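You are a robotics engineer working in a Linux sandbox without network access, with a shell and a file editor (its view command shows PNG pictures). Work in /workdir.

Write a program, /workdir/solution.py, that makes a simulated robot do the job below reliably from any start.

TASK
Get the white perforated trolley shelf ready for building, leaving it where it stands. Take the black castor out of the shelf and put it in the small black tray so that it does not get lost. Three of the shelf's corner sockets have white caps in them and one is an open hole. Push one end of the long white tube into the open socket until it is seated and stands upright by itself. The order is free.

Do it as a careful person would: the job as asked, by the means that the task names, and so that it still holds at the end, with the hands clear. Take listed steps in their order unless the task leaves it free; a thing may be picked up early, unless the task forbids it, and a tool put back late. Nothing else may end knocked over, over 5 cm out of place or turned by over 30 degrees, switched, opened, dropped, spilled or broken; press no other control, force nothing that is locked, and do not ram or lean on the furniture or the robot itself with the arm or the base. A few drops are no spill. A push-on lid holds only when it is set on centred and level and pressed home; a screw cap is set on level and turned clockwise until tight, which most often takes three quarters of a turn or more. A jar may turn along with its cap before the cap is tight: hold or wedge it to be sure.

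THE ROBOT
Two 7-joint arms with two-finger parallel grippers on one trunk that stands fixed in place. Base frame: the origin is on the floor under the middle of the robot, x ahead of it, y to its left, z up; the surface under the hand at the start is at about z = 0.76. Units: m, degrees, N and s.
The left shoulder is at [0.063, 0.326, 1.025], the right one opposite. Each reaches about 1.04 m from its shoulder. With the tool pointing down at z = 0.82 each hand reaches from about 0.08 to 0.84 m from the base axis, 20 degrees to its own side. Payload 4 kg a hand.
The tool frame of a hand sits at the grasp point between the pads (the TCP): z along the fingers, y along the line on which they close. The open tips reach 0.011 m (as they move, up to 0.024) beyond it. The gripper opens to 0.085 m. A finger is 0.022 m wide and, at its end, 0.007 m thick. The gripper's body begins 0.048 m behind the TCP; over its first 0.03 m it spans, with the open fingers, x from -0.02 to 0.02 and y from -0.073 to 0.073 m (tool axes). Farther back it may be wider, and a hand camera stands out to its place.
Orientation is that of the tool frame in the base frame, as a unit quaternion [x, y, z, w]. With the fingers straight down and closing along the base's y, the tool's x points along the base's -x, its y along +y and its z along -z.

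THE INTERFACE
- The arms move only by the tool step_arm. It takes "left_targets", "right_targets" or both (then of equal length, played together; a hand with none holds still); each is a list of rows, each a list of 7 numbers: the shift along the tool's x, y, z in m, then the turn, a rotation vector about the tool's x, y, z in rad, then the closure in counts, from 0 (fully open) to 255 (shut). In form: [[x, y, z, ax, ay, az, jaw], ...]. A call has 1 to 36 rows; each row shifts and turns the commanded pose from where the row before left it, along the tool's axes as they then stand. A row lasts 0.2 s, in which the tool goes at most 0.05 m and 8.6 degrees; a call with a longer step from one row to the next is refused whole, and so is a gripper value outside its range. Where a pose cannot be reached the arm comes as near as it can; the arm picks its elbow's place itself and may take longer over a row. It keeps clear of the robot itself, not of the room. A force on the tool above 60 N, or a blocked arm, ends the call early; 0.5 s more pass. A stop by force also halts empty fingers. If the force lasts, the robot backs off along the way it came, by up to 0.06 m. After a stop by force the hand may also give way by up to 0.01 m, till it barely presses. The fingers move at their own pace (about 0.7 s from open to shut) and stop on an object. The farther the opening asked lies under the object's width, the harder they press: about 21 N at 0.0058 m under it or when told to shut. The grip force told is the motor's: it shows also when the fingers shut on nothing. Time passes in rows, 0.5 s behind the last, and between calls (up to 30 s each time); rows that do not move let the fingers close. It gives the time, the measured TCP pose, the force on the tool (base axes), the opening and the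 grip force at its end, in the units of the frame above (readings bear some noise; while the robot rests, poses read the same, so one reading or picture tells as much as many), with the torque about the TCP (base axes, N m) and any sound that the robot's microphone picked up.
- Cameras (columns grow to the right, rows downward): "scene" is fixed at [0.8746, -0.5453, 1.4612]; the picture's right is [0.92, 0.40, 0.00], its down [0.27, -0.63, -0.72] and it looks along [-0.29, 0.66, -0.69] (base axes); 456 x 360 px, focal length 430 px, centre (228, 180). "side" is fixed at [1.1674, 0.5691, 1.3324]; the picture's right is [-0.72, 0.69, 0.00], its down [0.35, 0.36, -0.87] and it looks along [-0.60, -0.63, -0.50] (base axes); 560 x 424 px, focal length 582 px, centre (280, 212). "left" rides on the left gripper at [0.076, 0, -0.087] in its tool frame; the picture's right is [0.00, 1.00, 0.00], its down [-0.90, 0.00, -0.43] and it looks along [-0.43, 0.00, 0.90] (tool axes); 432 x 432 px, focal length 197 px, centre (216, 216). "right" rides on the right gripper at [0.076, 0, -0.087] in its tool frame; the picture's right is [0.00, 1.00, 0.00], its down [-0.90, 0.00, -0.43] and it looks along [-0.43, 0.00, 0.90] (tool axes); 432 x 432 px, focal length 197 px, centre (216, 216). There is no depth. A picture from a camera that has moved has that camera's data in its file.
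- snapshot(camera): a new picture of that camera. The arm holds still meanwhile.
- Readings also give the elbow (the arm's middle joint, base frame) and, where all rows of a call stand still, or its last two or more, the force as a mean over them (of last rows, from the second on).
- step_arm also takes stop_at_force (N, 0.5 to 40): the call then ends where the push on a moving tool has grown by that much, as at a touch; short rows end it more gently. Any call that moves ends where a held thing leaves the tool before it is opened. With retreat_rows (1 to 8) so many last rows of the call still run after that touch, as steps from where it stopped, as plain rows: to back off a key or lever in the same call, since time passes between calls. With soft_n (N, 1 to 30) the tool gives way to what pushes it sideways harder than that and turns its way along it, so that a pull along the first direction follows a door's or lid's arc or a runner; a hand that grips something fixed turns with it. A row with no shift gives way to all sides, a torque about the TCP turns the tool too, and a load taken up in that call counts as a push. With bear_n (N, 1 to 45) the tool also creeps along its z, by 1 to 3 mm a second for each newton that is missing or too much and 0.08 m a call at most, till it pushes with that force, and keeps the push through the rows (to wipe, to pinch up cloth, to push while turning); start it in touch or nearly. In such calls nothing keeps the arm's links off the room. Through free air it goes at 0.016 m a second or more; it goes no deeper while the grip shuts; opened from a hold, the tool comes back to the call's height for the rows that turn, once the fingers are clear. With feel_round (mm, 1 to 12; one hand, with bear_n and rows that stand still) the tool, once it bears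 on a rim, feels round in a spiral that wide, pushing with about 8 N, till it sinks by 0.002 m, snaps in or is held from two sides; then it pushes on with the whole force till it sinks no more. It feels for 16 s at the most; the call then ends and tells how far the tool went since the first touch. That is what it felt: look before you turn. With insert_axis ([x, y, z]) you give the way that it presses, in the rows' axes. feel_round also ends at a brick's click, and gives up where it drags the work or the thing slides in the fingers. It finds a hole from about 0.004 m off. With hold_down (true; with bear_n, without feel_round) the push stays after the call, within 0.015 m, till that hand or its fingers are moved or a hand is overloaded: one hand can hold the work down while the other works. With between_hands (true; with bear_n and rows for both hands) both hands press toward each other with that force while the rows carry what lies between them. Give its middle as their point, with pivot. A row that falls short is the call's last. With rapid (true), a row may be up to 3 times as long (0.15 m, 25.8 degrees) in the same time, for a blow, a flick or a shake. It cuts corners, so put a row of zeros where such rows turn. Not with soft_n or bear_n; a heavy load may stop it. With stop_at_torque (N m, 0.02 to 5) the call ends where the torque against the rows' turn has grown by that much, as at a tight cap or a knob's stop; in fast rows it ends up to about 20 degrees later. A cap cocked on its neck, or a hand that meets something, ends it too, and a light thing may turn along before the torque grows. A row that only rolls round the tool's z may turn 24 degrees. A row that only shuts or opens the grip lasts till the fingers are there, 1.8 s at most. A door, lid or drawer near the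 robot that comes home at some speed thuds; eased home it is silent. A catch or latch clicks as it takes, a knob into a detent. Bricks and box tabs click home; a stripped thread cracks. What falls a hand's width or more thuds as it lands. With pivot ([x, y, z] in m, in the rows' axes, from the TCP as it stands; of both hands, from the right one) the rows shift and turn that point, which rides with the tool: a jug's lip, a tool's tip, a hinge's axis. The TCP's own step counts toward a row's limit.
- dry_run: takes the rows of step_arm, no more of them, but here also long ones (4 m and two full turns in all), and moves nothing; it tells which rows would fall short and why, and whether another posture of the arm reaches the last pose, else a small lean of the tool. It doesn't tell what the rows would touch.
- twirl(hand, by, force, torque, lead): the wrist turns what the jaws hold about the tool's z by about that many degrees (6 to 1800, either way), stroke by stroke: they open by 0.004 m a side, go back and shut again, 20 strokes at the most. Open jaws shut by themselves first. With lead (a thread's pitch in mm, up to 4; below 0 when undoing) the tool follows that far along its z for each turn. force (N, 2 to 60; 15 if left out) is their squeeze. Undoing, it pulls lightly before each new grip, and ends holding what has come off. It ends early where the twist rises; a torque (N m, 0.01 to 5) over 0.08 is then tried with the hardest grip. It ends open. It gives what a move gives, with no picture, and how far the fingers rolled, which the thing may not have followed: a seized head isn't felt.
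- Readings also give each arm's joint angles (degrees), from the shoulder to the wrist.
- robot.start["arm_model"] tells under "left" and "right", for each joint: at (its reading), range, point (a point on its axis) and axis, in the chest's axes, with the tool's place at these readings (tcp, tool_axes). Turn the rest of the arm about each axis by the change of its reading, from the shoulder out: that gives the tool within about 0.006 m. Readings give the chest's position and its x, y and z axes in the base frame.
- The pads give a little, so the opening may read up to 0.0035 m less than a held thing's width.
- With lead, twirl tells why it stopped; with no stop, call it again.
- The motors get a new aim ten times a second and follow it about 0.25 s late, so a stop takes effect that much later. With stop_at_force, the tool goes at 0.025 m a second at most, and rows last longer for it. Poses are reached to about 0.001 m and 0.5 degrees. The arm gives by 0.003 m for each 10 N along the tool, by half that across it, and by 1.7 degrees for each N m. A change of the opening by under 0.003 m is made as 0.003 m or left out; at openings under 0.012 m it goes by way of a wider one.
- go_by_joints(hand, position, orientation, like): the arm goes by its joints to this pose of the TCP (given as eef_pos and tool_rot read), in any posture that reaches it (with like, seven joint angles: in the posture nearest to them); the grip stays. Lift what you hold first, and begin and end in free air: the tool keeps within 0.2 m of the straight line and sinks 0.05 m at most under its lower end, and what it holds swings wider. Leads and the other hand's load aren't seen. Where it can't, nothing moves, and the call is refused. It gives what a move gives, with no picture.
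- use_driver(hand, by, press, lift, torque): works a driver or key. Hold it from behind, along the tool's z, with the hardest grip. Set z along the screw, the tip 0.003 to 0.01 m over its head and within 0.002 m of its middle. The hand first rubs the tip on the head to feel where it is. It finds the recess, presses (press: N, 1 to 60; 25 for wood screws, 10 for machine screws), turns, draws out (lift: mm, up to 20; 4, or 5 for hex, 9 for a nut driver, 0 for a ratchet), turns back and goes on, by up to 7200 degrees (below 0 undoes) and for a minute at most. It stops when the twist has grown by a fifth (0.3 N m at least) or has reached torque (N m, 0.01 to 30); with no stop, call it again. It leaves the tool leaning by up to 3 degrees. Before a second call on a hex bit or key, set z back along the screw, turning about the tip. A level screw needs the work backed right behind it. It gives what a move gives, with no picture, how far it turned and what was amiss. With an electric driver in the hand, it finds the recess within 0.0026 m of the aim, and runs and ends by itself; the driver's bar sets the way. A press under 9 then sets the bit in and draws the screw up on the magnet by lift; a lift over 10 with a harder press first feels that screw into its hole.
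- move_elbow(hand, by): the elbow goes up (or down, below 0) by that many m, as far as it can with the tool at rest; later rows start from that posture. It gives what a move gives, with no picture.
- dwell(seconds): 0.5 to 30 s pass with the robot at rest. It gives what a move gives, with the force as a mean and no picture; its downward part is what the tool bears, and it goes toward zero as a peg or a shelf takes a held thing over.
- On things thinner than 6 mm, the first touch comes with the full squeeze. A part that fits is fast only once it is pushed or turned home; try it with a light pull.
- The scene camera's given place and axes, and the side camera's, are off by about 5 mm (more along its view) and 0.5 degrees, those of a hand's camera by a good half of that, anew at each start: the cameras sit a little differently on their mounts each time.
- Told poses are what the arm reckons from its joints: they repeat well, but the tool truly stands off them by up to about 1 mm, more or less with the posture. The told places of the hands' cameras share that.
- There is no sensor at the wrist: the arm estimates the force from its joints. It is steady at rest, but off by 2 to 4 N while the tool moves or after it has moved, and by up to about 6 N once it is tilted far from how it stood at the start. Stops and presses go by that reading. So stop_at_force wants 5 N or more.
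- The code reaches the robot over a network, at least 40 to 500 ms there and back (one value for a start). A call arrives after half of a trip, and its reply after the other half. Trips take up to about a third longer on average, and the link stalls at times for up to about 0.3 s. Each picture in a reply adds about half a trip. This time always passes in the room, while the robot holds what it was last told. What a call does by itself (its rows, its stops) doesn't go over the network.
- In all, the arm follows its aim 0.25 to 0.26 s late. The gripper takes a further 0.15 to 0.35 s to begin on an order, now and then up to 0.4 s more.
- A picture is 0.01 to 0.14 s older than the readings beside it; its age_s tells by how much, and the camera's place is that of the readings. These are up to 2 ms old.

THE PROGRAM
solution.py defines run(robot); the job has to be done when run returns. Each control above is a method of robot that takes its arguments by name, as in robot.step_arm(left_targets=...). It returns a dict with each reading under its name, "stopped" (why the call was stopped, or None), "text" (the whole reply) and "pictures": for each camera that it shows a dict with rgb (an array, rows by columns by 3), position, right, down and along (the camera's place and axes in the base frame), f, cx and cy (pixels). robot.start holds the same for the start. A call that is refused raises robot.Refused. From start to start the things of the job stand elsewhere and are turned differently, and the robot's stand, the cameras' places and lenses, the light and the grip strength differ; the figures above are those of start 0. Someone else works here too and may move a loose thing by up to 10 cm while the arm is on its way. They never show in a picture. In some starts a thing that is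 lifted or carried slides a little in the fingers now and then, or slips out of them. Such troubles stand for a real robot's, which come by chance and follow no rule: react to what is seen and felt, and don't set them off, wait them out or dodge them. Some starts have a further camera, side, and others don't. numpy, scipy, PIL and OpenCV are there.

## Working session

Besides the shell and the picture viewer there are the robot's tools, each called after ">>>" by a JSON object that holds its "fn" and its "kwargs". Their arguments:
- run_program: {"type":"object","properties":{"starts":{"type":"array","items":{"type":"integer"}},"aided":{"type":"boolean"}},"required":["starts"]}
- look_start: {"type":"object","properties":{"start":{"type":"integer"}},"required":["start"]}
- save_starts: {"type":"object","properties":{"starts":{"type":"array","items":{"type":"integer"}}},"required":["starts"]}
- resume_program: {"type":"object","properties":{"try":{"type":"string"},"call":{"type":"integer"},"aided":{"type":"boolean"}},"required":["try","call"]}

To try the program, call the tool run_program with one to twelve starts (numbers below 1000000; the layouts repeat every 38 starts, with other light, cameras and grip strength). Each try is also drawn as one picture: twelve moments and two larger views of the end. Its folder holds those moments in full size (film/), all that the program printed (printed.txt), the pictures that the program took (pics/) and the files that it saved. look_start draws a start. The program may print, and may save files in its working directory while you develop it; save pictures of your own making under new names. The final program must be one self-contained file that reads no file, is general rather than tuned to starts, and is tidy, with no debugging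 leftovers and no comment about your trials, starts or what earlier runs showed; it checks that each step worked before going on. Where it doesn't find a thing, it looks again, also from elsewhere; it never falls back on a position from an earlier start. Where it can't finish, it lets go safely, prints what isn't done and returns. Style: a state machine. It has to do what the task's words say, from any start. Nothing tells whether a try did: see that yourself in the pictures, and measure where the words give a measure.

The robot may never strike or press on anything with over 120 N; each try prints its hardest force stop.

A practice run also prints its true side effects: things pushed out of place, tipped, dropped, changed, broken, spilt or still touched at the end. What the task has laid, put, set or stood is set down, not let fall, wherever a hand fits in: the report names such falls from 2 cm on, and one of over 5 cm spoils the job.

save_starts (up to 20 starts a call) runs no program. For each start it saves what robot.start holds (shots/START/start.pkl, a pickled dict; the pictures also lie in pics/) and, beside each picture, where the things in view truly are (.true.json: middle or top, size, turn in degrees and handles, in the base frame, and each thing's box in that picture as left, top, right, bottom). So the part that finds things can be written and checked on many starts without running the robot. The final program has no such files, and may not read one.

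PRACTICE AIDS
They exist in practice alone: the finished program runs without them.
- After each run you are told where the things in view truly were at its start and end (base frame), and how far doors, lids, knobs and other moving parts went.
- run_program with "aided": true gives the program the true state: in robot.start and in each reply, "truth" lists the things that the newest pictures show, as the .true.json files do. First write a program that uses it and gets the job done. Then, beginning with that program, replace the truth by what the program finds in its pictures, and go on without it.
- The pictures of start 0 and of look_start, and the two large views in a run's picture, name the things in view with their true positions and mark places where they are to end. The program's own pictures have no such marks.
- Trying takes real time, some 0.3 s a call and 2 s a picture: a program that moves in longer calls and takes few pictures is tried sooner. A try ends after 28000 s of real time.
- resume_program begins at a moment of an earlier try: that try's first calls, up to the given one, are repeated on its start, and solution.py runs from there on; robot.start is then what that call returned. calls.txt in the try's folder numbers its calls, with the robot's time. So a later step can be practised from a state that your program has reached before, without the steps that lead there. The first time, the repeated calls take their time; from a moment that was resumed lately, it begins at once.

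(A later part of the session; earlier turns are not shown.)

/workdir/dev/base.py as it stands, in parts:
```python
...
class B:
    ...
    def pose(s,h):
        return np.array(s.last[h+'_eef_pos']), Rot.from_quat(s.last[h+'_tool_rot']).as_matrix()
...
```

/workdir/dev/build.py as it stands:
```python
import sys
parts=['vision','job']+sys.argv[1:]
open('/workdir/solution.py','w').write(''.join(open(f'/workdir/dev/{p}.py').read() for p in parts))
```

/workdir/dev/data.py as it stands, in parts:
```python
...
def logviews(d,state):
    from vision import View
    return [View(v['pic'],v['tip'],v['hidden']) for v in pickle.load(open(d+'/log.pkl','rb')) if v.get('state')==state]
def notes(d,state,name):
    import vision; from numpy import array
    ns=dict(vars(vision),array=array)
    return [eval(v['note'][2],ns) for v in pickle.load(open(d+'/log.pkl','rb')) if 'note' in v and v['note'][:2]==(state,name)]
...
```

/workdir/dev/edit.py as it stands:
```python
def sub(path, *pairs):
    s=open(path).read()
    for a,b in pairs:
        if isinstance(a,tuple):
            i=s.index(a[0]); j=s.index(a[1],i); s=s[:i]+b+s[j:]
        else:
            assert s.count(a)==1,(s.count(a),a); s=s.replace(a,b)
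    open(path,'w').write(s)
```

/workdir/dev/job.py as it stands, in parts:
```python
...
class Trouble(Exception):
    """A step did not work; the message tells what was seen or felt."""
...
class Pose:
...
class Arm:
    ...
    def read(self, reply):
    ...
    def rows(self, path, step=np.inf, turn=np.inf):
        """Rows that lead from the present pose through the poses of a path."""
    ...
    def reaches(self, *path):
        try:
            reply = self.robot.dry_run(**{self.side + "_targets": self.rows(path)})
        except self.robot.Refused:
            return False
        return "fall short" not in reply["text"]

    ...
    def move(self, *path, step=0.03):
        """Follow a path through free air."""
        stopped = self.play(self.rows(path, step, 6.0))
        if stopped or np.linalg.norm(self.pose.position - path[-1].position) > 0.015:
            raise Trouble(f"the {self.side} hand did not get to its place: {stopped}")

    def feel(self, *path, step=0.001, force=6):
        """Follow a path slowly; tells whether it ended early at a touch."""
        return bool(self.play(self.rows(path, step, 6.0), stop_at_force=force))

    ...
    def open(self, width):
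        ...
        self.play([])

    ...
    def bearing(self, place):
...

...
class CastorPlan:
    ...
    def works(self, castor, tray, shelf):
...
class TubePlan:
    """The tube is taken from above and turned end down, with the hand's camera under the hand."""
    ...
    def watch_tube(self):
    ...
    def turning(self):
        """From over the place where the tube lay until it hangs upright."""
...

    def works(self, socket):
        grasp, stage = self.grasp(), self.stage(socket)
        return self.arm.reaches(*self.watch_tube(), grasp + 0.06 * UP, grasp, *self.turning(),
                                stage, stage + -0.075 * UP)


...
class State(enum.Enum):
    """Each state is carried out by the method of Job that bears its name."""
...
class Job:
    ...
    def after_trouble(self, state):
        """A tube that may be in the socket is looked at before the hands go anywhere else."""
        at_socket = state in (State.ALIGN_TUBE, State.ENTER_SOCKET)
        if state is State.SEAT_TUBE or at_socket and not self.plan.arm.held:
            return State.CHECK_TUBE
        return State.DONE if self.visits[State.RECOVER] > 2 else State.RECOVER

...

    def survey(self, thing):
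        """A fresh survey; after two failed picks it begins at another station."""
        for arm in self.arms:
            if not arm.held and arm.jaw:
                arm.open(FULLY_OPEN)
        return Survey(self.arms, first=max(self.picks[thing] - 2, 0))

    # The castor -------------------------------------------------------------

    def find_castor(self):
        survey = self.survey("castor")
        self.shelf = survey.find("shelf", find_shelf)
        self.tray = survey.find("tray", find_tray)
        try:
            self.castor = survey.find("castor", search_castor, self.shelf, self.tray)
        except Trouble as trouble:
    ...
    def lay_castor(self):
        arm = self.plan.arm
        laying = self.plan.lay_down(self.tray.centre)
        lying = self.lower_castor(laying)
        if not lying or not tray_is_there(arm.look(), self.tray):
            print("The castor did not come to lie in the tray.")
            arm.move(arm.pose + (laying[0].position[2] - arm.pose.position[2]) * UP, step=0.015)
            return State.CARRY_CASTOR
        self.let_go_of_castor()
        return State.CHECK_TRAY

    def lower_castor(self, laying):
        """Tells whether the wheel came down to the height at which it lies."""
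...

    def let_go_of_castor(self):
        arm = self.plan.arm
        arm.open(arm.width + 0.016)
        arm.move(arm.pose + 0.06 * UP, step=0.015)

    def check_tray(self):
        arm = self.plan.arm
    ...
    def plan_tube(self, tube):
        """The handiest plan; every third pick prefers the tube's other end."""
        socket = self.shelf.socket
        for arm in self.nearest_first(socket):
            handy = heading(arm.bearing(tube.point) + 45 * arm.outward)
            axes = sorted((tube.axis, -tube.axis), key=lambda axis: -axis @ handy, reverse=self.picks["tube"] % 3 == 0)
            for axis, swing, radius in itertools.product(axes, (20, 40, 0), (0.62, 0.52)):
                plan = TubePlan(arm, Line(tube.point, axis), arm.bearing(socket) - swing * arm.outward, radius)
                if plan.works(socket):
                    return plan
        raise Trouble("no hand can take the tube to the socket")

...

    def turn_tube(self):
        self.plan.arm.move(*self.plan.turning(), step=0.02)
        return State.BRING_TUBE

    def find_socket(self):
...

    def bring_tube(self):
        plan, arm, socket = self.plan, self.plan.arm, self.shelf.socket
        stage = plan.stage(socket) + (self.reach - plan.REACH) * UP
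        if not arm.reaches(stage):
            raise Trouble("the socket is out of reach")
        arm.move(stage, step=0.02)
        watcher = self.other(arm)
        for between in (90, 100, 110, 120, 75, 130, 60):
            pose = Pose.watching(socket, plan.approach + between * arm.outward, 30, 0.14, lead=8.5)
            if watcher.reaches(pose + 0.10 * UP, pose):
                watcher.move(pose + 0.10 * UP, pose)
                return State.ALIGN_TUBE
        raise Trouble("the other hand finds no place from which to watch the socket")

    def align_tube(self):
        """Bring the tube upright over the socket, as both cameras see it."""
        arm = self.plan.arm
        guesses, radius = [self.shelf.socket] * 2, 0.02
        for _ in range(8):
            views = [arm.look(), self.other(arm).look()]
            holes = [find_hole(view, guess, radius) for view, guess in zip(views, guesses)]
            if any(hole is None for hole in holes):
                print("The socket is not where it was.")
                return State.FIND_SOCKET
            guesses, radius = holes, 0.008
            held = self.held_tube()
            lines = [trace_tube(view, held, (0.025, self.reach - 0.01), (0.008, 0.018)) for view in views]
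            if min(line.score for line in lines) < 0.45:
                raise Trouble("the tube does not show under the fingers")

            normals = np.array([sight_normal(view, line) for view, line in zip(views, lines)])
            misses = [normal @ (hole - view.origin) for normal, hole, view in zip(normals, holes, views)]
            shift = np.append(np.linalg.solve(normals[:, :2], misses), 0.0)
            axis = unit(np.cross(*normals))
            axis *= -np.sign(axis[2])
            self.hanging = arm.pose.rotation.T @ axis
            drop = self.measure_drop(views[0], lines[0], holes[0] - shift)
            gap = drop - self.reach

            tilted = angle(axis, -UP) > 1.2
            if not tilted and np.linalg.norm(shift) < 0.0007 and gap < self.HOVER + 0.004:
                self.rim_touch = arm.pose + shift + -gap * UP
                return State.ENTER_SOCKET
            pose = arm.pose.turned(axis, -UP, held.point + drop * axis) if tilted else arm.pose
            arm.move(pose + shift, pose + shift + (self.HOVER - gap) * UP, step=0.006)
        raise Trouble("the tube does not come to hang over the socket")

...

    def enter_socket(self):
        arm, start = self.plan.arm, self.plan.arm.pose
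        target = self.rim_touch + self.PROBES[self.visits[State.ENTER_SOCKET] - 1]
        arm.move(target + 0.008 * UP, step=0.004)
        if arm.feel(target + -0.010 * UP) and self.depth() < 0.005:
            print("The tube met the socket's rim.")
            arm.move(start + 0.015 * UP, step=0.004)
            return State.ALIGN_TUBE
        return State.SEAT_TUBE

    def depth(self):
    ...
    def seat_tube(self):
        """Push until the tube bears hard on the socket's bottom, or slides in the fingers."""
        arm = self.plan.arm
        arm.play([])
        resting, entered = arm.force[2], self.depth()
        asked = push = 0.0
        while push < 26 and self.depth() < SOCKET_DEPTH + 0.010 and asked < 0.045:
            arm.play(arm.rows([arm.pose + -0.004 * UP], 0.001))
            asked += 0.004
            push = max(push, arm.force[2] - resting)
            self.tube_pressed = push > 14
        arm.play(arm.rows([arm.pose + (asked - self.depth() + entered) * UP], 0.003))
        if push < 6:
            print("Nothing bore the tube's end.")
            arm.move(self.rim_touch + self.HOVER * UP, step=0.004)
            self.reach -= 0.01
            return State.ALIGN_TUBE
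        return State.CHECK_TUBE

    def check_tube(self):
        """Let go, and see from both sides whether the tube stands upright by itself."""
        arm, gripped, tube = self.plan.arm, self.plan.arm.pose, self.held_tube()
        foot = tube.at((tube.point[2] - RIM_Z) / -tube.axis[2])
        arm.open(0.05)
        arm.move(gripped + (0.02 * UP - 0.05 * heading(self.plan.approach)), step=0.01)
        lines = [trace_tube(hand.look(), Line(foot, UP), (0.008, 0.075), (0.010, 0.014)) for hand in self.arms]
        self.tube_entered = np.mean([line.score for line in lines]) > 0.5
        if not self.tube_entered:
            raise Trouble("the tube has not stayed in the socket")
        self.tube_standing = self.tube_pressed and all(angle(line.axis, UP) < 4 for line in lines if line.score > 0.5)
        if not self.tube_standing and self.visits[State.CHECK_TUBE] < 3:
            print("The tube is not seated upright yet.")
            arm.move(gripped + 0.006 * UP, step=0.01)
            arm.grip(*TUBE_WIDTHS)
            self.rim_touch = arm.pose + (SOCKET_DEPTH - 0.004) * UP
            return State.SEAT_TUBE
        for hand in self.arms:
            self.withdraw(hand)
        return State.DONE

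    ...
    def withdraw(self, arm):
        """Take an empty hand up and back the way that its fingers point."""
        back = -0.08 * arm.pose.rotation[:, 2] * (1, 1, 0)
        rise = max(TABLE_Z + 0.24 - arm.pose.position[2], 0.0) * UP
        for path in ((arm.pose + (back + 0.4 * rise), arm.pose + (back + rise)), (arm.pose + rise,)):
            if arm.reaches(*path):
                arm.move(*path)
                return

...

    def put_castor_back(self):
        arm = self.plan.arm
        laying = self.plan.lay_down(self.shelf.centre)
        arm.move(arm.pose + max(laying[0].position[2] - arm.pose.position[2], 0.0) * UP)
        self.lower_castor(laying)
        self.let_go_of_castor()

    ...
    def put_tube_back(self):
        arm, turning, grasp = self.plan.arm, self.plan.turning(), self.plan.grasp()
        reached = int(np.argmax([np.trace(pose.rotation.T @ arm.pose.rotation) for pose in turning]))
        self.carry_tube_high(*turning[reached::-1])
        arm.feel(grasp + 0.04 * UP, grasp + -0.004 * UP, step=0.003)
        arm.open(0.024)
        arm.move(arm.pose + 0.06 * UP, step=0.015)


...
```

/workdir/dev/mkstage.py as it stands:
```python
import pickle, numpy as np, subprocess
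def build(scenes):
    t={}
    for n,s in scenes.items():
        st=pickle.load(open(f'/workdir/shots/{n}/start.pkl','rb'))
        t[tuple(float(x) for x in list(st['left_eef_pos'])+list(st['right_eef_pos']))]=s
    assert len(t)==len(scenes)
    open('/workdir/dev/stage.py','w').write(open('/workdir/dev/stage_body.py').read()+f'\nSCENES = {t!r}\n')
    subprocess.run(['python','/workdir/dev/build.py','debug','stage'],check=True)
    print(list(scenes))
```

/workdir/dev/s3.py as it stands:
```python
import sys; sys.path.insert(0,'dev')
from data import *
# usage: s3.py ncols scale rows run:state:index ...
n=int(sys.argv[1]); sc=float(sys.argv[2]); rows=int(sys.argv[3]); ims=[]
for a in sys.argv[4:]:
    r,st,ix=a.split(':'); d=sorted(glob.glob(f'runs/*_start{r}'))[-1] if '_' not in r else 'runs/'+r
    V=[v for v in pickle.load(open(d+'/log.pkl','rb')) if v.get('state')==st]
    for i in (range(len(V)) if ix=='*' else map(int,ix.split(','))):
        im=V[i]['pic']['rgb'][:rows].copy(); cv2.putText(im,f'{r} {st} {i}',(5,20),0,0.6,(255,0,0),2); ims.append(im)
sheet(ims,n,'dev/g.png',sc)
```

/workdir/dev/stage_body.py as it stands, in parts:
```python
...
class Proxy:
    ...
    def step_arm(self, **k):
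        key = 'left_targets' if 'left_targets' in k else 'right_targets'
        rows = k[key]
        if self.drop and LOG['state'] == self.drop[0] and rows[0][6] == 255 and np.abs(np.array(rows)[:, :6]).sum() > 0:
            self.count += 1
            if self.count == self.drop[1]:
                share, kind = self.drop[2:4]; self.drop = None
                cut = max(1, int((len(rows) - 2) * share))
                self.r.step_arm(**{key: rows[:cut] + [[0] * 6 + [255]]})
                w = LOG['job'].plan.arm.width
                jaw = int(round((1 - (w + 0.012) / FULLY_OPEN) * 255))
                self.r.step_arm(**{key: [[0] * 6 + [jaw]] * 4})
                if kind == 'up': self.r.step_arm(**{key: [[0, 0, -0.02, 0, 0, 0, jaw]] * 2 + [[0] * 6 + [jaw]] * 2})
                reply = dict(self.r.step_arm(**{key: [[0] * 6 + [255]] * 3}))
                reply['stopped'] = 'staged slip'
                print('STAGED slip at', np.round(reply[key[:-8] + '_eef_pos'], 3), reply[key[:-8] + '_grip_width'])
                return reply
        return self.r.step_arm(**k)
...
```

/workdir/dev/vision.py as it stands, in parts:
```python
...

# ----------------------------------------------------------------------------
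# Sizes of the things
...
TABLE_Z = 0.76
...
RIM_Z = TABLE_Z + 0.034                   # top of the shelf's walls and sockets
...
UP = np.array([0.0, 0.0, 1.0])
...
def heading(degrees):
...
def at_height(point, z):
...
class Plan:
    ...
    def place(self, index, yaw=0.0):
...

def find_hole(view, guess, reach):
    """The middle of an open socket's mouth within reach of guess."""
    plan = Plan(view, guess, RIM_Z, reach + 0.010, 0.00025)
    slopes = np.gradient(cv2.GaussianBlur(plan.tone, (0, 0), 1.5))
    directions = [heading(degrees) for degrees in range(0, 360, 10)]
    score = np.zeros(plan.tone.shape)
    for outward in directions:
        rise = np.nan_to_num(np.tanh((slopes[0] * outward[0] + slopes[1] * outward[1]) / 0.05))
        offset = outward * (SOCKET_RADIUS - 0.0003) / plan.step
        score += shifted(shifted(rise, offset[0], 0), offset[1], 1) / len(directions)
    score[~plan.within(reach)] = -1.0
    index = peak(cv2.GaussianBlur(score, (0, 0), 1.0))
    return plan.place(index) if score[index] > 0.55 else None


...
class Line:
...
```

>>> {"fn": "resume_program", "kwargs": {"try": "016_start3", "call": 75, "aided": true}}

```text
start 3: the program ran to its end; ended at 206 s after 13 calls; force stops 0; side effects: tube is still touched; picture: runs/017_start3/film.png
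truly, at the start (base frame, m): castor middle [0.67, -0.104, 0.77], turned -90.0 degrees; make-up tray middle [0.861, -0.007, 0.772], turned 104.0 degrees; plastic tube middle [0.67, 0.17, 0.766], turned 89.0 degrees; single tray near right corner socket top [0.591, 0.07, 0.778], turned -90.0 degrees; end cap middle [0.591, -0.21, 0.786], turned -90.0 degrees; end cap middle [0.749, 0.07, 0.786], turned -90.0 degrees; first castor swivel middle [0.67, -0.082, 0.777], turned to 0.0 degrees (shut 0.0, open 360.0); first castor wheel middle [0.67, -0.076, 0.779], turned to -94.9 degrees (shut 0.0, open 360.0); shelf tray middle [0.67, -0.07, 0.777], turned -90.0 degrees; end cap middle [0.749, -0.21, 0.786], turned -90.0 degrees
truly, at the end (base frame, m): castor middle [0.883, -0.003, 0.773], turned 22.0 degrees; make-up tray middle [0.861, -0.007, 0.772], turned 104.0 degrees; plastic tube middle [0.638, 0.097, 0.948], turned -68.0 degrees; single tray near right corner socket top [0.589, 0.069, 0.778], turned -90.0 degrees; end cap middle [0.749, 0.069, 0.786], turned -96.0 degrees; shelf tray middle [0.669, -0.071, 0.777], turned -90.0 degrees; first castor wheel middle [0.856, -0.014, 0.78], turned to -244.1 degrees (shut 0.0, open 360.0); first castor swivel middle [0.862, -0.012, 0.779], turned to -0.4 degrees (shut 0.0, open 360.0); end cap middle [0.59, -0.211, 0.786], turned -96.0 degrees; end cap middle [0.749, -0.211, 0.786], turned -96.0 degrees
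truly, parts that move: first castor swivel turns from 0 (shut) to 360 (open) degrees: 0 at the start, -0.4 to 0.7 on the way, -0.4 at the end; first castor wheel turns from 0 (shut) to 360 (open) degrees: -94.9 at the start, -244.7 to -93.9 on the way, -244.1 at the end
[-15.1, 65.6, -50.9, 73.0, 22.0, 37.6, 50.7] [0.698, 0.081, 0.82]
0.62 -46.3 left hand would fall short: row 6, 7 (row 6: joint 4, 6 at its end (1 is at the shoulder); short by 0.004 m and 10.0 degrees; another posture of the arm reaches the last pose)
0.52 -46.3 every row is in reach
0.62 -66.3 left hand would fall short: row 6, 7, 8 (row 6: joint 4, 6 at its end (1 is at the shoulder); short by 0.009 m and 18.0 degrees; another posture of the arm reaches the last pose)
[ -2.5  59.7 -42.6  59.1  23.7  57.8  42.4] 0.0 None
[ -8.5  52.4 -43.3  77.3  23.   48.3  39.9] 0.001 None
[  5.8  48.6 -29.2  69.8  21.5  58.9  11.2] 0.0 None
[ 14.1  54.4 -20.7  50.6  16.5  79.8 -10. ] 0.0 None
[ 16.1  66.3 -16.7  22.7   8.9 104.1 -28.9] 0.001 None
[ 14.1  74.4 -18.5   4.7   2.7 116.8 -43.3] 0.004 None
[  0.   65.5 -25.1  32.  -10.9  97.6 -70.8] 0.001 None
[-14.9  56.3 -31.7  64.3 -23.2  68.4 -77.7] 0.001 None
[-30.1  52.7 -44.2  95.1 -45.4  33.3 -66.2] 0.001 None
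[-43.5  89.4 -88.8 121.4 -32.9 -36.4 -62.8] 0.0 None
time_s: 205.9
left_eef_pos: [0.6252, 0.1111, 0.9291]
left_tool_rot: [0.322, 0.753, -0.224, 0.528]
left_wrist_force: [0.8, 1.3, -1.3]
left_mean force: [0.42, 0.96, -1.35]
left_ft_torque: [0.4, 0.14, -0.48]
left_grip_width: 0.0118
left_finger_force: 25.5
left_joint angles: [-43.5, 89.4, -88.8, 121.4, -32.9, -36.4, -62.8]
left_elbow: [0.357, 0.6281, 1.035]
right_eef_pos: [0.4061, -0.3619, 1.0553]
right_tool_rot: [0.954, 0.067, 0.293, -0.019]
right_wrist_force: [0.4, -0.1, 1.3]
right_mean force: [0.37, -0.09, 1.18]
right_ft_torque: [0.08, -0.03, 0.11]
right_grip_width: 0.0847
right_finger_force: 0.0
right_joint angles: [20.1, -18.3, 26.8, 128.0, -1.1, 35.3, 16.8]
right_elbow: [-0.059, -0.3801, 1.425]
left joints allow a turn about the tool's z of: [360.0, -160.0]
chest position: [0.0001, -0.0, 1.0248]
chest axes: [[1.0, 0.0, 0.0], [0.0, 1.0, 0.0], [0.0, 0.0, 1.0]]
```

```bash
cd /workdir && python - <<'E'
import sys; sys.path.insert(0,'dev')
from data import *
from vision import *
import vision
# score of find_hole with the tube standing in the socket, and in the last look before entering
src=open('dev/vision.py').read().replace('return plan.place(index) if score[index] > 0.55 else None','return score[index]')
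ns={}; exec(src,ns)
A=[];B=[]
for d in sorted(glob.glob('runs/01[12]_*')):
    h=notes(d,'align_tube','find_hole')[-2:]
    al=logviews(d,'align_tube'); ch=logviews(d,'check_tube')
    A.append([min(ns['find_hole'](v,h[i],0.008) for v in al[i::2]) for i in (0,1)])
    B.append([ns['find_hole'](v,h[1-i],0.008) for i,v in enumerate(ch[:2])])
print(np.round(np.array(A).T,2)); print(np.round(np.array(B).T,2))
E
```

```text
[[0.96 0.9  0.93 0.91 0.88 0.93 0.95 0.89 0.94 0.88 0.93 0.9  0.92 0.95 0.91 0.93 0.88 0.91 0.85 0.91 0.93 0.68 0.89 0.94]
 [0.91 0.96 0.98 0.91 0.95 0.87 0.95 1.   0.98 0.96 0.98 0.97 0.96 0.95 0.99 0.9  0.98 0.96 0.97 0.79 0.98 0.79 0.93 0.98]]
[[0.21 0.24 0.32 0.35 0.31 0.17 0.36 0.52 0.32 0.31 0.39 0.38 0.36 0.24 0.28 0.26 0.31 0.27 0.31 0.44 0.37 0.27 0.22 0.34]
 [0.52 0.42 0.38 0.54 0.35 0.48 0.37 0.33 0.44 0.51 0.43 0.49 0.42 0.54 0.48 0.53 0.42 0.38 0.49 0.55 0.55 0.09 0.31 0.46]]
```

```bash
cd /workdir && python - <<'E'
import sys; sys.path.insert(0,'dev')
from edit import sub
sub('dev/vision.py',('if score[index] > 0.55 else None','if score[index] > 0.6 else None'))
sub('dev/job.py',
(('    def works(self, socket):','# ---------------------------------------------------------------------------'),
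'''    def works(self, socket, from_afar=True):
        grasp, stage = self.grasp(), self.stage(socket)
        taking = [*self.watch_tube(), grasp + 0.06 * UP, grasp] if from_afar else []
        return self.arm.reaches(*taking, *self.turning(), stage, stage + -0.075 * UP)

    @classmethod
    def variants(cls, arm, tube, socket):
        return [cls(arm, tube, arm.bearing(socket) - swing * arm.outward, radius)
                for swing in (20, 40, 0) for radius in (0.62, 0.52, 0.45)]


'''),
('''self.visits[State.RECOVER] > 2 else State.RECOVER''','''self.visits[State.RECOVER] > 3 else State.RECOVER'''),
('''            for axis, swing, radius in itertools.product(axes, (20, 40, 0), (0.62, 0.52)):
                plan = TubePlan(arm, Line(tube.point, axis), arm.bearing(socket) - swing * arm.outward, radius)
                if plan.works(socket):
                    return plan
''','''            for axis in axes:
                for plan in TubePlan.variants(arm, Line(tube.point, axis), socket):
                    if plan.works(socket):
                        return plan
'''),
('''        self.plan.arm.move(*self.plan.turning(), step=0.02)
        return State.BRING_TUBE
''','''        arm, socket = self.plan.arm, self.shelf.socket
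        for plan in TubePlan.variants(arm, self.plan.tube, socket):
            if plan.works(socket, from_afar=False):
                self.plan = plan
                arm.move(*plan.turning(), step=0.02)
                return State.BRING_TUBE
        raise Trouble("the arm has no room to turn the tube")
'''),
('''        arm.move(stage, step=0.02)
''','''        arm.move(stage, step=0.02)
        self.rim_touch = None
'''),
('''            if any(hole is None for hole in holes):
''','''            if self.rim_touch and all(hole is None for hole in holes):
                print("The tube covers the socket's mouth, and may have slid into it.")
                return State.SEAT_TUBE
            if any(hole is None for hole in holes):
'''),
('''            gap = drop - self.reach

''','''            gap = drop - self.reach
            self.rim_touch = arm.pose + shift + -gap * UP

'''),
('''                self.rim_touch = arm.pose + shift + -gap * UP
                return State.ENTER_SOCKET''','''                return State.ENTER_SOCKET'''),
('''and asked < 0.045:''','''and entered + asked < 0.055:'''),
('''            arm.move(self.rim_touch + self.HOVER * UP, step=0.004)
            self.reach -= 0.01
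''','''            arm.move(arm.pose + (self.depth() + self.HOVER) * UP, step=0.004)
            self.reach -= 0.01
            self.rim_touch = None
'''),
(('        rise = max(TABLE_Z + 0.24','    def put_castor_back'),
'''        rise = (TABLE_Z + 0.24 - arm.pose.position[2]) * UP
        for path in ((arm.pose + (back + 0.4 * rise), arm.pose + (back + rise)), (arm.pose + rise,)):
            if rise[2] > 0.01 and arm.reaches(*path):
                arm.move(*path)
                return

    def recover(self):
        """Set down what a hand still holds, and take the hands up."""
        for arm in sorted(self.arms, key=lambda hand: bool(hand.held)):
            if arm.held and self.visits[State.RECOVER] > 2:
                arm.feel(Pose(at_height(arm.pose.position, TABLE_Z), arm.pose.rotation), step=0.004)
                self.let_go(arm)
            elif arm.held and isinstance(self.plan, CastorPlan):
                self.put_castor_back()
            elif arm.held:
                self.put_tube_back()
            elif arm.pose.position[2] < RIM_Z + 0.05:
                arm.open(max(arm.width + 0.006, 0.036))
                arm.move(arm.pose + 0.06 * UP, step=0.015)
            self.withdraw(arm)
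        return State.CHOOSE

'''),
('''        self.lower_castor(laying)
        self.let_go_of_castor()
''','''        self.lower_castor(laying)
        self.let_go(arm)
'''),
('''        self.let_go_of_castor()
        return State.CHECK_TRAY''','''        self.let_go(arm)
        return State.CHECK_TRAY'''),
('''    def let_go_of_castor(self):
        arm = self.plan.arm
        arm.open(arm.width + 0.016)
        arm.move(arm.pose + 0.06 * UP, step=0.015)

''',''),
('''    # The castor ---''','''    def let_go(self, arm):
        arm.open(arm.width + 0.016)
        arm.move(arm.pose + 0.06 * UP, step=0.015)

    # The castor ---'''),
('''        arm.open(0.024)
        arm.move(arm.pose + 0.06 * UP, step=0.015)
''','''        self.let_go(arm)
'''))
sub('dev/stage_body.py',
('''                reply['stopped'] = 'staged slip'
''','''                if reply[key[:-8] + '_grip_width'] < 0.005: reply['stopped'] = 'staged slip'
                else: reply = self.r.step_arm(**dict(k, **{key: rows[cut:]}))
'''))
import mkstage
mkstage.build({
3:[('drop','turn_tube',1,1.0,'')],
6:[('skip','castor'),('drop','align_tube',1,1.0,'')],
7:[('skip','castor'),('drop','align_tube',2,1.0,'')],
8:[('skip','castor'),('drop','enter_socket',1,0.1,'')],
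9:[('skip','castor'),('drop','enter_socket',1,1.0,'')],
10:[('skip','castor'),('drop','bring_tube',1,0.8,'')],
12:[('drop','turn_tube',1,0.9,'')],
13:[('drop','bring_tube',1,0.3,'')],
})
E
```

```text
[3, 6, 7, 8, 9, 10, 12, 13]
```

>>> {"fn": "run_program", "kwargs": {"starts": [3,6,7,8,9,10,12,13], "aided": true}}

```text
start 3: the program ran to its end; ended at 469 s after 361 calls; force stops 0; side effects: tube was dropped, not set down; picture: runs/018_start3/film.png
truly, at the start (base frame, m): castor middle [0.67, -0.104, 0.77], turned -90.0 degrees; make-up tray middle [0.861, -0.007, 0.772], turned 104.0 degrees; plastic tube middle [0.67, 0.17, 0.766], turned 89.0 degrees; single tray near right corner socket top [0.591, 0.07, 0.778], turned -90.0 degrees; end cap middle [0.591, -0.21, 0.786], turned -90.0 degrees; end cap middle [0.749, 0.07, 0.786], turned -90.0 degrees; first castor swivel middle [0.67, -0.082, 0.777], turned to 0.0 degrees (shut 0.0, open 360.0); first castor wheel middle [0.67, -0.076, 0.779], turned to -94.9 degrees (shut 0.0, open 360.0); shelf tray middle [0.67, -0.07, 0.777], turned -90.0 degrees; end cap middle [0.749, -0.21, 0.786], turned -90.0 degrees
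truly, at the end (base frame, m): castor middle [0.885, -0.003, 0.773], turned 16.0 degrees; make-up tray middle [0.861, -0.007, 0.772], turned 104.0 degrees; plastic tube middle [0.72, 0.085, 0.799], turned 157.0 degrees; single tray near right corner socket top [0.591, 0.07, 0.778], turned -90.0 degrees; end cap middle [0.591, -0.21, 0.786], turned -90.0 degrees; shelf tray middle [0.67, -0.07, 0.777], turned -90.0 degrees; end cap middle [0.749, -0.21, 0.786], turned -90.0 degrees; end cap middle [0.749, 0.07, 0.786], turned -90.0 degrees
truly, parts that move: first castor swivel turns from 0 (shut) to 360 (open) degrees: 0 at the start, -2.9 to 0.3 on the way, -2.9 at the end; first castor wheel turns from 0 (shut) to 360 (open) degrees: -94.9 at the start, -244.4 to -94.4 on the way, -243.2 at the end
STAGED slip at [0.657 0.194 0.93 ] 0.0
TURN_TUBE: the left hand has lost what it held
FIND_TUBE: no hand can take the tube to the socket
FIND_TUBE: no hand can take the tube to the socket
FIND_TUBE: no hand can take the tube to the socket
FIND_TUBE: no hand can take the tube to the socket
FIND_TUBE: the shelf with an open socket is not to be seen
FIND_TUBE: no hand can take the tube to the socket
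FIND_TUBE: no hand can take the tube to the socket
The castor is in the tray.
NOT DONE: the tube is not seated.

start 6: the program ran to its end; ended at 158 s after 63 calls; force stops 0; side effects: none; picture: runs/018_start6/film.png
truly, at the start (base frame, m): castor middle [0.72, -0.104, 0.77], turned -90.0 degrees; make-up tray middle [0.915, -0.033, 0.772], turned -45.0 degrees; plastic tube middle [0.72, 0.17, 0.766], turned 89.0 degrees; single tray near right corner socket top [0.641, 0.07, 0.778], turned -90.0 degrees; end cap middle [0.641, -0.21, 0.786], turned -90.0 degrees; first castor swivel middle [0.72, -0.082, 0.777], turned to 0.0 degrees (shut 0.0, open 360.0); first castor wheel middle [0.72, -0.076, 0.779], turned to -94.9 degrees (shut 0.0, open 360.0); shelf tray middle [0.72, -0.07, 0.777], turned -90.0 degrees; end cap middle [0.799, -0.21, 0.786], turned -90.0 degrees
truly, at the end (base frame, m): castor middle [0.719, -0.102, 0.77], turned -88.0 degrees; make-up tray middle [0.915, -0.033, 0.772], turned -45.0 degrees; plastic tube middle [0.64, 0.072, 0.901], turned -44.0 degrees; single tray near right corner socket top [0.64, 0.072, 0.778], turned -90.0 degrees; end cap middle [0.64, -0.209, 0.786], turned -83.0 degrees; first castor wheel middle [0.719, -0.074, 0.779], turned to -94.4 degrees (shut 0.0, open 360.0); first castor swivel middle [0.719, -0.08, 0.777], turned to -0.0 degrees (shut 0.0, open 360.0); shelf tray middle [0.719, -0.068, 0.777], turned -90.0 degrees; end cap middle [0.799, 0.072, 0.786], turned -83.0 degrees; end cap middle [0.799, -0.208, 0.786], turned -97.0 degrees
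truly, parts that move: first castor swivel turns from 0 (shut) to 360 (open) degrees: 0 at the start, 0 to 0 on the way, -0 at the end; first castor wheel turns from 0 (shut) to 360 (open) degrees: -94.9 at the start, -94.9 to -94.4 on the way, -94.4 at the end
STAGED slip at [0.625 0.085 0.901] 0.0122
The socket is not where it was.
The tube covers the socket's mouth, and may have slid into it.
The castor is in the tray.
The tube stands in the socket.

start 7: the program ran to its end; ended at 103 s after 48 calls; force stops 0; side effects: none; picture: runs/018_start7/film.png
truly, at the start (base frame, m): castor middle [0.67, -0.154, 0.77], turned -90.0 degrees; make-up tray middle [0.889, -0.053, 0.772], turned 72.0 degrees; plastic tube middle [0.67, 0.12, 0.766], turned 89.0 degrees; single tray near right corner socket top [0.591, 0.02, 0.778], turned -90.0 degrees; end cap middle [0.591, -0.26, 0.786], turned -90.0 degrees; first castor wheel middle [0.67, -0.126, 0.779], turned to -94.9 degrees (shut 0.0, open 360.0); first castor swivel middle [0.67, -0.132, 0.777], turned to 0.0 degrees (shut 0.0, open 360.0); shelf tray middle [0.67, -0.12, 0.777], turned -90.0 degrees; end cap middle [0.749, 0.02, 0.786], turned -90.0 degrees
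truly, at the end (base frame, m): castor middle [0.67, -0.154, 0.77], turned -90.0 degrees; make-up tray middle [0.889, -0.053, 0.772], turned 72.0 degrees; plastic tube middle [0.591, 0.02, 0.901], turned -50.0 degrees; single tray near right corner socket top [0.591, 0.02, 0.778], turned -90.0 degrees; first castor wheel middle [0.67, -0.126, 0.779], turned to -94.9 degrees (shut 0.0, open 360.0); first castor swivel middle [0.67, -0.132, 0.777], turned to 0.0 degrees (shut 0.0, open 360.0); shelf tray middle [0.67, -0.12, 0.777], turned -90.0 degrees; end cap middle [0.59, -0.26, 0.786], turned -96.0 degrees; end cap middle [0.75, 0.02, 0.786], turned -96.0 degrees; end cap middle [0.749, -0.26, 0.786], turned -97.0 degrees
truly, parts that move: first castor wheel turns from 0 (shut) to 360 (open) degrees: -94.9 at the start, -94.9 to -94.9 on the way, -94.9 at the end; first castor swivel turns from 0 (shut) to 360 (open) degrees: 0 at the start, 0 to 0 on the way, 0 at the end
The castor is in the tray.
The tube stands in the socket.

start 8: the program ran to its end; ended at 115 s after 76 calls; force stops 0; side effects: none; picture: runs/018_start8/film.png
truly, at the start (base frame, m): castor middle [0.67, -0.204, 0.77], turned -90.0 degrees; make-up tray middle [0.881, -0.078, 0.772], turned 72.0 degrees; plastic tube middle [0.67, 0.07, 0.766], turned 89.0 degrees; single tray near right corner socket top [0.59, -0.03, 0.778], turned -90.0 degrees; end cap middle [0.591, -0.31, 0.786], turned -90.0 degrees; first castor swivel middle [0.67, -0.182, 0.777], turned to 0.0 degrees (shut 0.0, open 360.0); first castor wheel middle [0.67, -0.176, 0.779], turned to -94.9 degrees (shut 0.0, open 360.0); shelf tray middle [0.67, -0.17, 0.777], turned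 -90.0 degrees; end cap middle [0.749, -0.31, 0.786], turned -90.0 degrees
truly, at the end (base frame, m): castor middle [0.671, -0.205, 0.77], turned -99.0 degrees; make-up tray middle [0.881, -0.078, 0.772], turned 72.0 degrees; plastic tube middle [0.591, -0.031, 0.901], turned -53.0 degrees; single tray near right corner socket top [0.591, -0.031, 0.778], turned -90.0 degrees; first castor wheel middle [0.671, -0.177, 0.779], turned to -94.7 degrees (shut 0.0, open 360.0); first castor swivel middle [0.671, -0.183, 0.777], turned to 0.1 degrees (shut 0.0, open 360.0); shelf tray middle [0.671, -0.171, 0.777], turned -90.0 degrees; end cap middle [0.591, -0.311, 0.786], turned -83.0 degrees; end cap middle [0.75, -0.031, 0.786], turned -83.0 degrees; end cap middle [0.75, -0.311, 0.786], turned -97.0 degrees
truly, parts that move: first castor swivel turns from 0 (shut) to 360 (open) degrees: 0 at the start, 0 to 0.1 on the way, 0.1 at the end; first castor wheel turns from 0 (shut) to 360 (open) degrees: -94.9 at the start, -94.9 to -94.7 on the way, -94.7 at the end
STAGED slip at [ 0.578 -0.013  0.898] 0.0121
The tube met the socket's rim.
The tube covers the socket's mouth, and may have slid into it.
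The castor is in the tray.
The tube stands in the socket.

start 9: the program ran to its end; ended at 122 s after 74 calls; force stops 0; side effects: none; picture: runs/018_start9/film.png
truly, at the start (base frame, m): castor middle [0.67, -0.154, 0.77], turned -90.0 degrees; make-up tray middle [0.864, -0.062, 0.772], turned 135.0 degrees; plastic tube middle [0.67, 0.12, 0.766], turned 89.0 degrees; single tray near right corner socket top [0.591, 0.02, 0.778], turned -90.0 degrees; end cap middle [0.591, -0.26, 0.786], turned -90.0 degrees; first castor wheel middle [0.67, -0.126, 0.779], turned to -94.9 degrees (shut 0.0, open 360.0); first castor swivel middle [0.67, -0.132, 0.777], turned to 0.0 degrees (shut 0.0, open 360.0); shelf tray middle [0.67, -0.12, 0.777], turned -90.0 degrees; end cap middle [0.749, -0.26, 0.786], turned -90.0 degrees; end cap middle [0.749, 0.02, 0.786], turned -90.0 degrees
truly, at the end (base frame, m): castor middle [0.67, -0.155, 0.77], turned -138.0 degrees; make-up tray middle [0.864, -0.062, 0.772], turned 135.0 degrees; plastic tube middle [0.59, 0.019, 0.901], turned -50.0 degrees; single tray near right corner socket top [0.59, 0.019, 0.778], turned -90.0 degrees; first castor wheel middle [0.67, -0.127, 0.779], turned to -94.6 degrees (shut 0.0, open 360.0); first castor swivel middle [0.67, -0.133, 0.777], turned to 0.4 degrees (shut 0.0, open 360.0); shelf tray middle [0.669, -0.121, 0.777], turned -90.0 degrees; end cap middle [0.589, -0.261, 0.786], turned -83.0 degrees; end cap middle [0.75, 0.019, 0.786], turned -83.0 degrees; end cap middle [0.749, -0.262, 0.786], turned -97.0 degrees
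truly, parts that move: first castor wheel turns from 0 (shut) to 360 (open) degrees: -94.9 at the start, -94.9 to -94.6 on the way, -94.6 at the end; first castor swivel turns from 0 (shut) to 360 (open) degrees: 0 at the start, 0 to 0.4 on the way, 0.4 at the end
STAGED slip at [0.576 0.035 0.893] 0.0118
The tube met the socket's rim.
The tube covers the socket's mouth, and may have slid into it.
The castor is in the tray.
The tube stands in the socket.

start 10: the program ran to its end; ended at 222 s after 109 calls; force stops 0; side effects: none; picture: runs/018_start10/film.png
truly, at the start (base frame, m): castor middle [0.72, -0.104, 0.77], turned -90.0 degrees; make-up tray middle [0.903, -0.077, 0.772], turned -32.0 degrees; plastic tube middle [0.72, 0.17, 0.766], turned 89.0 degrees; single tray near right corner socket top [0.641, 0.07, 0.778], turned -90.0 degrees; end cap middle [0.641, -0.21, 0.786], turned -90.0 degrees; first castor swivel middle [0.72, -0.082, 0.777], turned to 0.0 degrees (shut 0.0, open 360.0); first castor wheel middle [0.72, -0.076, 0.779], turned to -94.9 degrees (shut 0.0, open 360.0); shelf tray middle [0.72, -0.07, 0.777], turned -90.0 degrees; end cap middle [0.799, -0.21, 0.786], turned -90.0 degrees; end cap middle [0.799, 0.07, 0.786], turned -90.0 degrees
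truly, at the end (base frame, m): castor middle [0.724, -0.123, 0.77], turned -80.0 degrees; make-up tray middle [0.903, -0.077, 0.772], turned -32.0 degrees; plastic tube middle [0.635, 0.044, 0.901], turned -117.0 degrees; single tray near right corner socket top [0.635, 0.044, 0.778], turned -87.0 degrees; end cap middle [0.651, -0.235, 0.786], turned -80.0 degrees; first castor wheel middle [0.723, -0.095, 0.779], turned to -94.9 degrees (shut 0.0, open 360.0); first castor swivel middle [0.723, -0.101, 0.777], turned to -0.0 degrees (shut 0.0, open 360.0); shelf tray middle [0.722, -0.09, 0.777], turned -87.0 degrees; end cap middle [0.794, 0.054, 0.786], turned -80.0 degrees; end cap middle [0.811, -0.225, 0.786], turned -93.0 degrees
truly, parts that move: first castor swivel turns from 0 (shut) to 360 (open) degrees: 0 at the start, 0 to 0 on the way, -0 at the end; first castor wheel turns from 0 (shut) to 360 (open) degrees: -94.9 at the start, -95.1 to -94.9 on the way, -94.9 at the end
STAGED slip at [0.624 0.084 0.927] 0.012
The tube covers the socket's mouth, and may have slid into it.
CHECK_TUBE: the tube has not stayed in the socket
The castor is in the tray.
The tube stands in the socket.

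start 12: the program ran to its end; ended at 224 s after 124 calls; force stops 0; side effects: none; picture: runs/018_start12/film.png
truly, at the start (base frame, m): castor middle [0.67, -0.104, 0.77], turned -90.0 degrees; make-up tray middle [0.884, 0.059, 0.772], turned 52.0 degrees; plastic tube middle [0.67, 0.17, 0.766], turned 89.0 degrees; single tray near right corner socket top [0.591, 0.07, 0.778], turned -90.0 degrees; end cap middle [0.591, -0.21, 0.786], turned -90.0 degrees; first castor swivel middle [0.67, -0.082, 0.777], turned to 0.0 degrees (shut 0.0, open 360.0); first castor wheel middle [0.67, -0.076, 0.779], turned to -94.9 degrees (shut 0.0, open 360.0); shelf tray middle [0.67, -0.07, 0.777], turned -90.0 degrees; end cap middle [0.749, -0.21, 0.786], turned -90.0 degrees; end cap middle [0.749, 0.07, 0.786], turned -90.0 degrees
truly, at the end (base frame, m): castor middle [0.873, 0.067, 0.773], turned 159.0 degrees; make-up tray middle [0.884, 0.059, 0.772], turned 52.0 degrees; plastic tube middle [0.589, 0.071, 0.901], turned -46.0 degrees; single tray near right corner socket top [0.589, 0.071, 0.778], turned -90.0 degrees; end cap middle [0.589, -0.209, 0.786], turned -96.0 degrees; shelf tray middle [0.668, -0.069, 0.777], turned -90.0 degrees; end cap middle [0.748, 0.071, 0.786], turned -96.0 degrees; end cap middle [0.748, -0.209, 0.786], turned -97.0 degrees
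truly, parts that move: first castor swivel turns from 0 (shut) to 360 (open) degrees: 0 at the start, -1.9 to 1.2 on the way, -1.9 at the end; first castor wheel turns from 0 (shut) to 360 (open) degrees: -94.9 at the start, -246.2 to -94.5 on the way, -243.8 at the end
STAGED slip at [0.664 0.197 0.928] 0.0
TURN_TUBE: the left hand has lost what it held
The castor is in the tray.
The tube stands in the socket.

start 13: the program ran to its end; ended at 475 s after 388 calls; force stops 0; side effects: none; picture: runs/018_start13/film.png
truly, at the start (base frame, m): castor middle [0.62, -0.104, 0.77], turned -90.0 degrees; make-up tray middle [0.783, -0.004, 0.772], turned 160.0 degrees; plastic tube middle [0.62, 0.17, 0.766], turned 89.0 degrees; single tray near right corner socket top [0.541, 0.07, 0.778], turned -90.0 degrees; end cap middle [0.541, -0.21, 0.786], turned -90.0 degrees; first castor wheel middle [0.62, -0.076, 0.779], turned to -94.9 degrees (shut 0.0, open 360.0); first castor swivel middle [0.62, -0.082, 0.777], turned to 0.0 degrees (shut 0.0, open 360.0); shelf tray middle [0.62, -0.07, 0.777], turned -90.0 degrees; end cap middle [0.699, -0.21, 0.786], turned -90.0 degrees; end cap middle [0.699, 0.07, 0.786], turned -90.0 degrees; lipstick cap middle [0.888, -0.244, 0.806], turned 174.0 degrees; lipstick cap middle [0.887, -0.269, 0.816], turned 172.0 degrees; slim lipstick cap middle [0.886, -0.293, 0.828], turned 170.0 degrees; lipstick cap middle [0.912, -0.248, 0.808], turned 169.0 degrees; lipstick cap middle [0.913, -0.273, 0.814], turned 176.0 degrees
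truly, at the end (base frame, m): castor middle [0.801, 0.003, 0.773], turned 23.0 degrees; make-up tray middle [0.783, -0.004, 0.772], turned 160.0 degrees; plastic tube middle [0.716, 0.024, 0.766], turned -179.0 degrees; single tray near right corner socket top [0.54, 0.07, 0.778], turned -90.0 degrees; end cap middle [0.541, -0.21, 0.786], turned -90.0 degrees; end cap middle [0.699, -0.21, 0.786], turned -90.0 degrees; end cap middle [0.699, 0.07, 0.786], turned -90.0 degrees; shelf tray middle [0.62, -0.07, 0.777], turned -90.0 degrees; first castor wheel middle [0.775, -0.008, 0.78], turned to -242.3 degrees (shut 0.0, open 360.0); first castor swivel middle [0.781, -0.006, 0.779], turned to -0.5 degrees (shut 0.0, open 360.0); slim lipstick cap middle [0.886, -0.293, 0.828], turned 170.0 degrees; eye pencil middle [0.869, -0.368, 0.835], turned -89.0 degrees; lipstick cap middle [0.887, -0.269, 0.816], turned 172.0 degrees; lipstick cap middle [0.888, -0.244, 0.806], turned 174.0 degrees; lip crayon middle [0.894, -0.367, 0.827], turned -91.0 degrees; lipstick cap middle [0.913, -0.273, 0.814], turned 176.0 degrees
truly, parts that move: first castor wheel turns from 0 (shut) to 360 (open) degrees: -94.9 at the start, -246.2 to -94.9 on the way, -242.3 at the end; first castor swivel turns from 0 (shut) to 360 (open) degrees: 0 at the start, -0.8 to 0 on the way, -0.5 at the end
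STAGED slip at [0.617 0.16  0.928] 0.0
BRING_TUBE: the left hand has lost what it held
FIND_TUBE: no hand can take the tube to the socket
FIND_TUBE: no hand can take the tube to the socket
FIND_TUBE: no hand can take the tube to the socket
FIND_TUBE: no hand can take the tube to the socket
FIND_TUBE: no hand can take the tube to the socket
FIND_TUBE: no hand can take the tube to the socket
FIND_TUBE: no hand can take the tube to the socket
The castor is in the tray.
NOT DONE: the tube is not seated.
```

```bash
cd /workdir && grep -n "find_tube Line" runs/018_start3/detail.txt | head -3 | cut -c1-200; grep -n "^find_tube" runs/018_start3/detail.txt | head -3; grep -n -m3 -B2 "dry_run" <(awk '$2>120' runs/018_start3/calls.txt) | head -8; cat > dev/probe.py <<'E'


def run(robot):
    import re
    socket = np.array([0.591, 0.07, RIM_Z])
    for side in ('left', 'right'):
        arm = Arm(robot, side)
        for point, yaw in (((0.72, 0.085), 67), ((0.72, 0.085), -113), ((0.716, 0.024), 90), ((0.716, 0.024), -90)):
            for plan in TubePlan.variants(arm, Line(np.array([*point, 0.766]), heading(yaw)), socket)[:2]:
                grasp, stage = plan.grasp(), plan.stage(socket)
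                path = [*plan.watch_tube(), grasp + 0.06 * UP, grasp, *plan.turning(), stage, stage + -0.075 * UP]
                try: text = robot.dry_run(**{side + '_targets': arm.rows(path)})['text']
                except robot.Refused as e: text = 'REFUSED ' + str(e)
                print(side, point, yaw, plan.radius, text.replace('would fall short', '').replace('(1 is at the shoulder)', '')[:170])
E
python dev/build.py probe
```

```text
39:   find_tube Line(point=array([0.676, 0.166, 0.766]), axis=array([1., 0., 0.]), score=0.7950432300567627)
77:   find_tube Line(point=array([0.7414, 0.0662, 0.766 ]), axis=array([-0.0087,  1.    ,  0.    ]), score=0.853286623954773)
94:   find_tube Line(point=array([0.7414, 0.0662, 0.766 ]), axis=array([-0.0087,  1.    ,  0.    ]), score=0.8537603616714478)
34:find_tube t=72.0 
63:find_tube t=126.2 
80:find_tube t=170.2 
1-45 121.9 s step_arm
2-46 123.8 s step_arm
3:47 124.0 s dry_run
--
20-64 170.4 s snapshot
21-65 170.8 s snapshot
22:66 178.1 s dry_run
23:67 178.3 s dry_run
```

>>> {"fn": "resume_program", "kwargs": {"try": "018_start3", "call": 65, "aided": true}}

```text
start 3: the program ran to its end; ended at 174 s after 16 calls; force stops 0; side effects: tube was dropped, not set down; picture: runs/019_start3/film.png
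truly, at the start (base frame, m): castor middle [0.67, -0.104, 0.77], turned -90.0 degrees; make-up tray middle [0.861, -0.007, 0.772], turned 104.0 degrees; plastic tube middle [0.67, 0.17, 0.766], turned 89.0 degrees; single tray near right corner socket top [0.591, 0.07, 0.778], turned -90.0 degrees; end cap middle [0.591, -0.21, 0.786], turned -90.0 degrees; end cap middle [0.749, 0.07, 0.786], turned -90.0 degrees; first castor swivel middle [0.67, -0.082, 0.777], turned to 0.0 degrees (shut 0.0, open 360.0); first castor wheel middle [0.67, -0.076, 0.779], turned to -94.9 degrees (shut 0.0, open 360.0); shelf tray middle [0.67, -0.07, 0.777], turned -90.0 degrees; end cap middle [0.749, -0.21, 0.786], turned -90.0 degrees
truly, at the end (base frame, m): castor middle [0.885, -0.003, 0.773], turned 16.0 degrees; make-up tray middle [0.861, -0.007, 0.772], turned 104.0 degrees; plastic tube middle [0.72, 0.085, 0.799], turned 157.0 degrees; single tray near right corner socket top [0.591, 0.07, 0.778], turned -90.0 degrees; end cap middle [0.591, -0.21, 0.786], turned -90.0 degrees; shelf tray middle [0.67, -0.07, 0.777], turned -90.0 degrees
truly, parts that move: first castor swivel turns from 0 (shut) to 360 (open) degrees: 0 at the start, -2.9 to 0.3 on the way, -2.9 at the end; first castor wheel turns from 0 (shut) to 360 (open) degrees: -94.9 at the start, -244.4 to -94.4 on the way, -243.2 at the end
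left (0.72, 0.085) 67 0.62 left hand : row 1, 2 (row 1: joint 4 at its end ; short by 0.077 m and 13.0 degrees; another posture of the arm reaches the last pose)
left (0.72, 0.085) 67 0.52 left hand : row 1, 2 (row 1: joint 4 at its end ; short by 0.077 m and 13.0 degrees; another posture of the arm reaches the last pose)
left (0.72, 0.085) -113 0.62 left hand : row 2, 3, 10, 11, 12, 13 (row 2: joint 4 at its end ; short by 0.141 m and 0.0 degrees; another posture of the arm reaches the last pose)
left (0.72, 0.085) -113 0.52 left hand : row 2, 3 (row 2: joint 4 at its end ; short by 0.141 m and 0.0 degrees; another posture of the arm reaches the last pose)
left (0.716, 0.024) 90 0.62 left hand : row 1, 2, 3, 4, 5 (row 1: joint 4 at its end ; short by 0.174 m and 33.0 degrees; another posture of the arm reaches the last pose)
left (0.716, 0.024) 90 0.52 left hand : row 1, 2, 3, 4, 5 (row 1: joint 4 at its end ; short by 0.174 m and 33.0 degrees; another posture of the arm reaches the last pose)
left (0.716, 0.024) -90 0.62 left hand : row 10, 11 (row 10: joint 6 at its end ; short by 0.007 m and 19.0 degrees; another posture of the arm reaches the last pose)
left (0.716, 0.024) -90 0.52 every row is in reach
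right (0.72, 0.085) 67 0.62 every row is in reach
right (0.72, 0.085) 67 0.52 every row is in reach
right (0.72, 0.085) -113 0.62 right hand : row 1, 2, 3, 4, 5, 6, 7, 8 (row 1: the arm would meet the other arm; short by 0.376 m and 81.0 degrees; another posture of the arm reaches the last pose)
right (0.72, 0.085) -113 0.52 right hand : row 1, 2, 3, 4, 5, 6, 7, 8 (row 1: the arm would meet the other arm; short by 0.376 m and 81.0 degrees; another posture of the arm reaches the last pose)
right (0.716, 0.024) 90 0.62 right hand : row 1, 10, 11, 12 (row 1: joint 4 at its end ; short by 0.003 m and 1.0 degrees; another posture of the arm reaches the last pose)
right (0.716, 0.024) 90 0.52 right hand : row 1 (row 1: joint 4 at its end ; short by 0.003 m and 1.0 degrees; another posture of the arm reaches the last pose)
right (0.716, 0.024) -90 0.62 right hand : row 1, 2, 3, 4, 5, 6, 7, 8 (row 1: the arm would meet the other arm; short by 0.276 m and 58.0 degrees; another posture of the arm reaches the last pose)
right (0.716, 0.024) -90 0.52 right hand : row 1, 2, 3, 4, 5, 6, 7 (row 1: the arm would meet the other arm; short by 0.276 m and 58.0 degrees; another posture of the arm reaches the last pose)
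```

```bash
cd /workdir && python dev/s3.py 4 0.9 330 018_start3:find_tube:2,3 018_start13:find_tube:2,3
```

```text
(no output)
```

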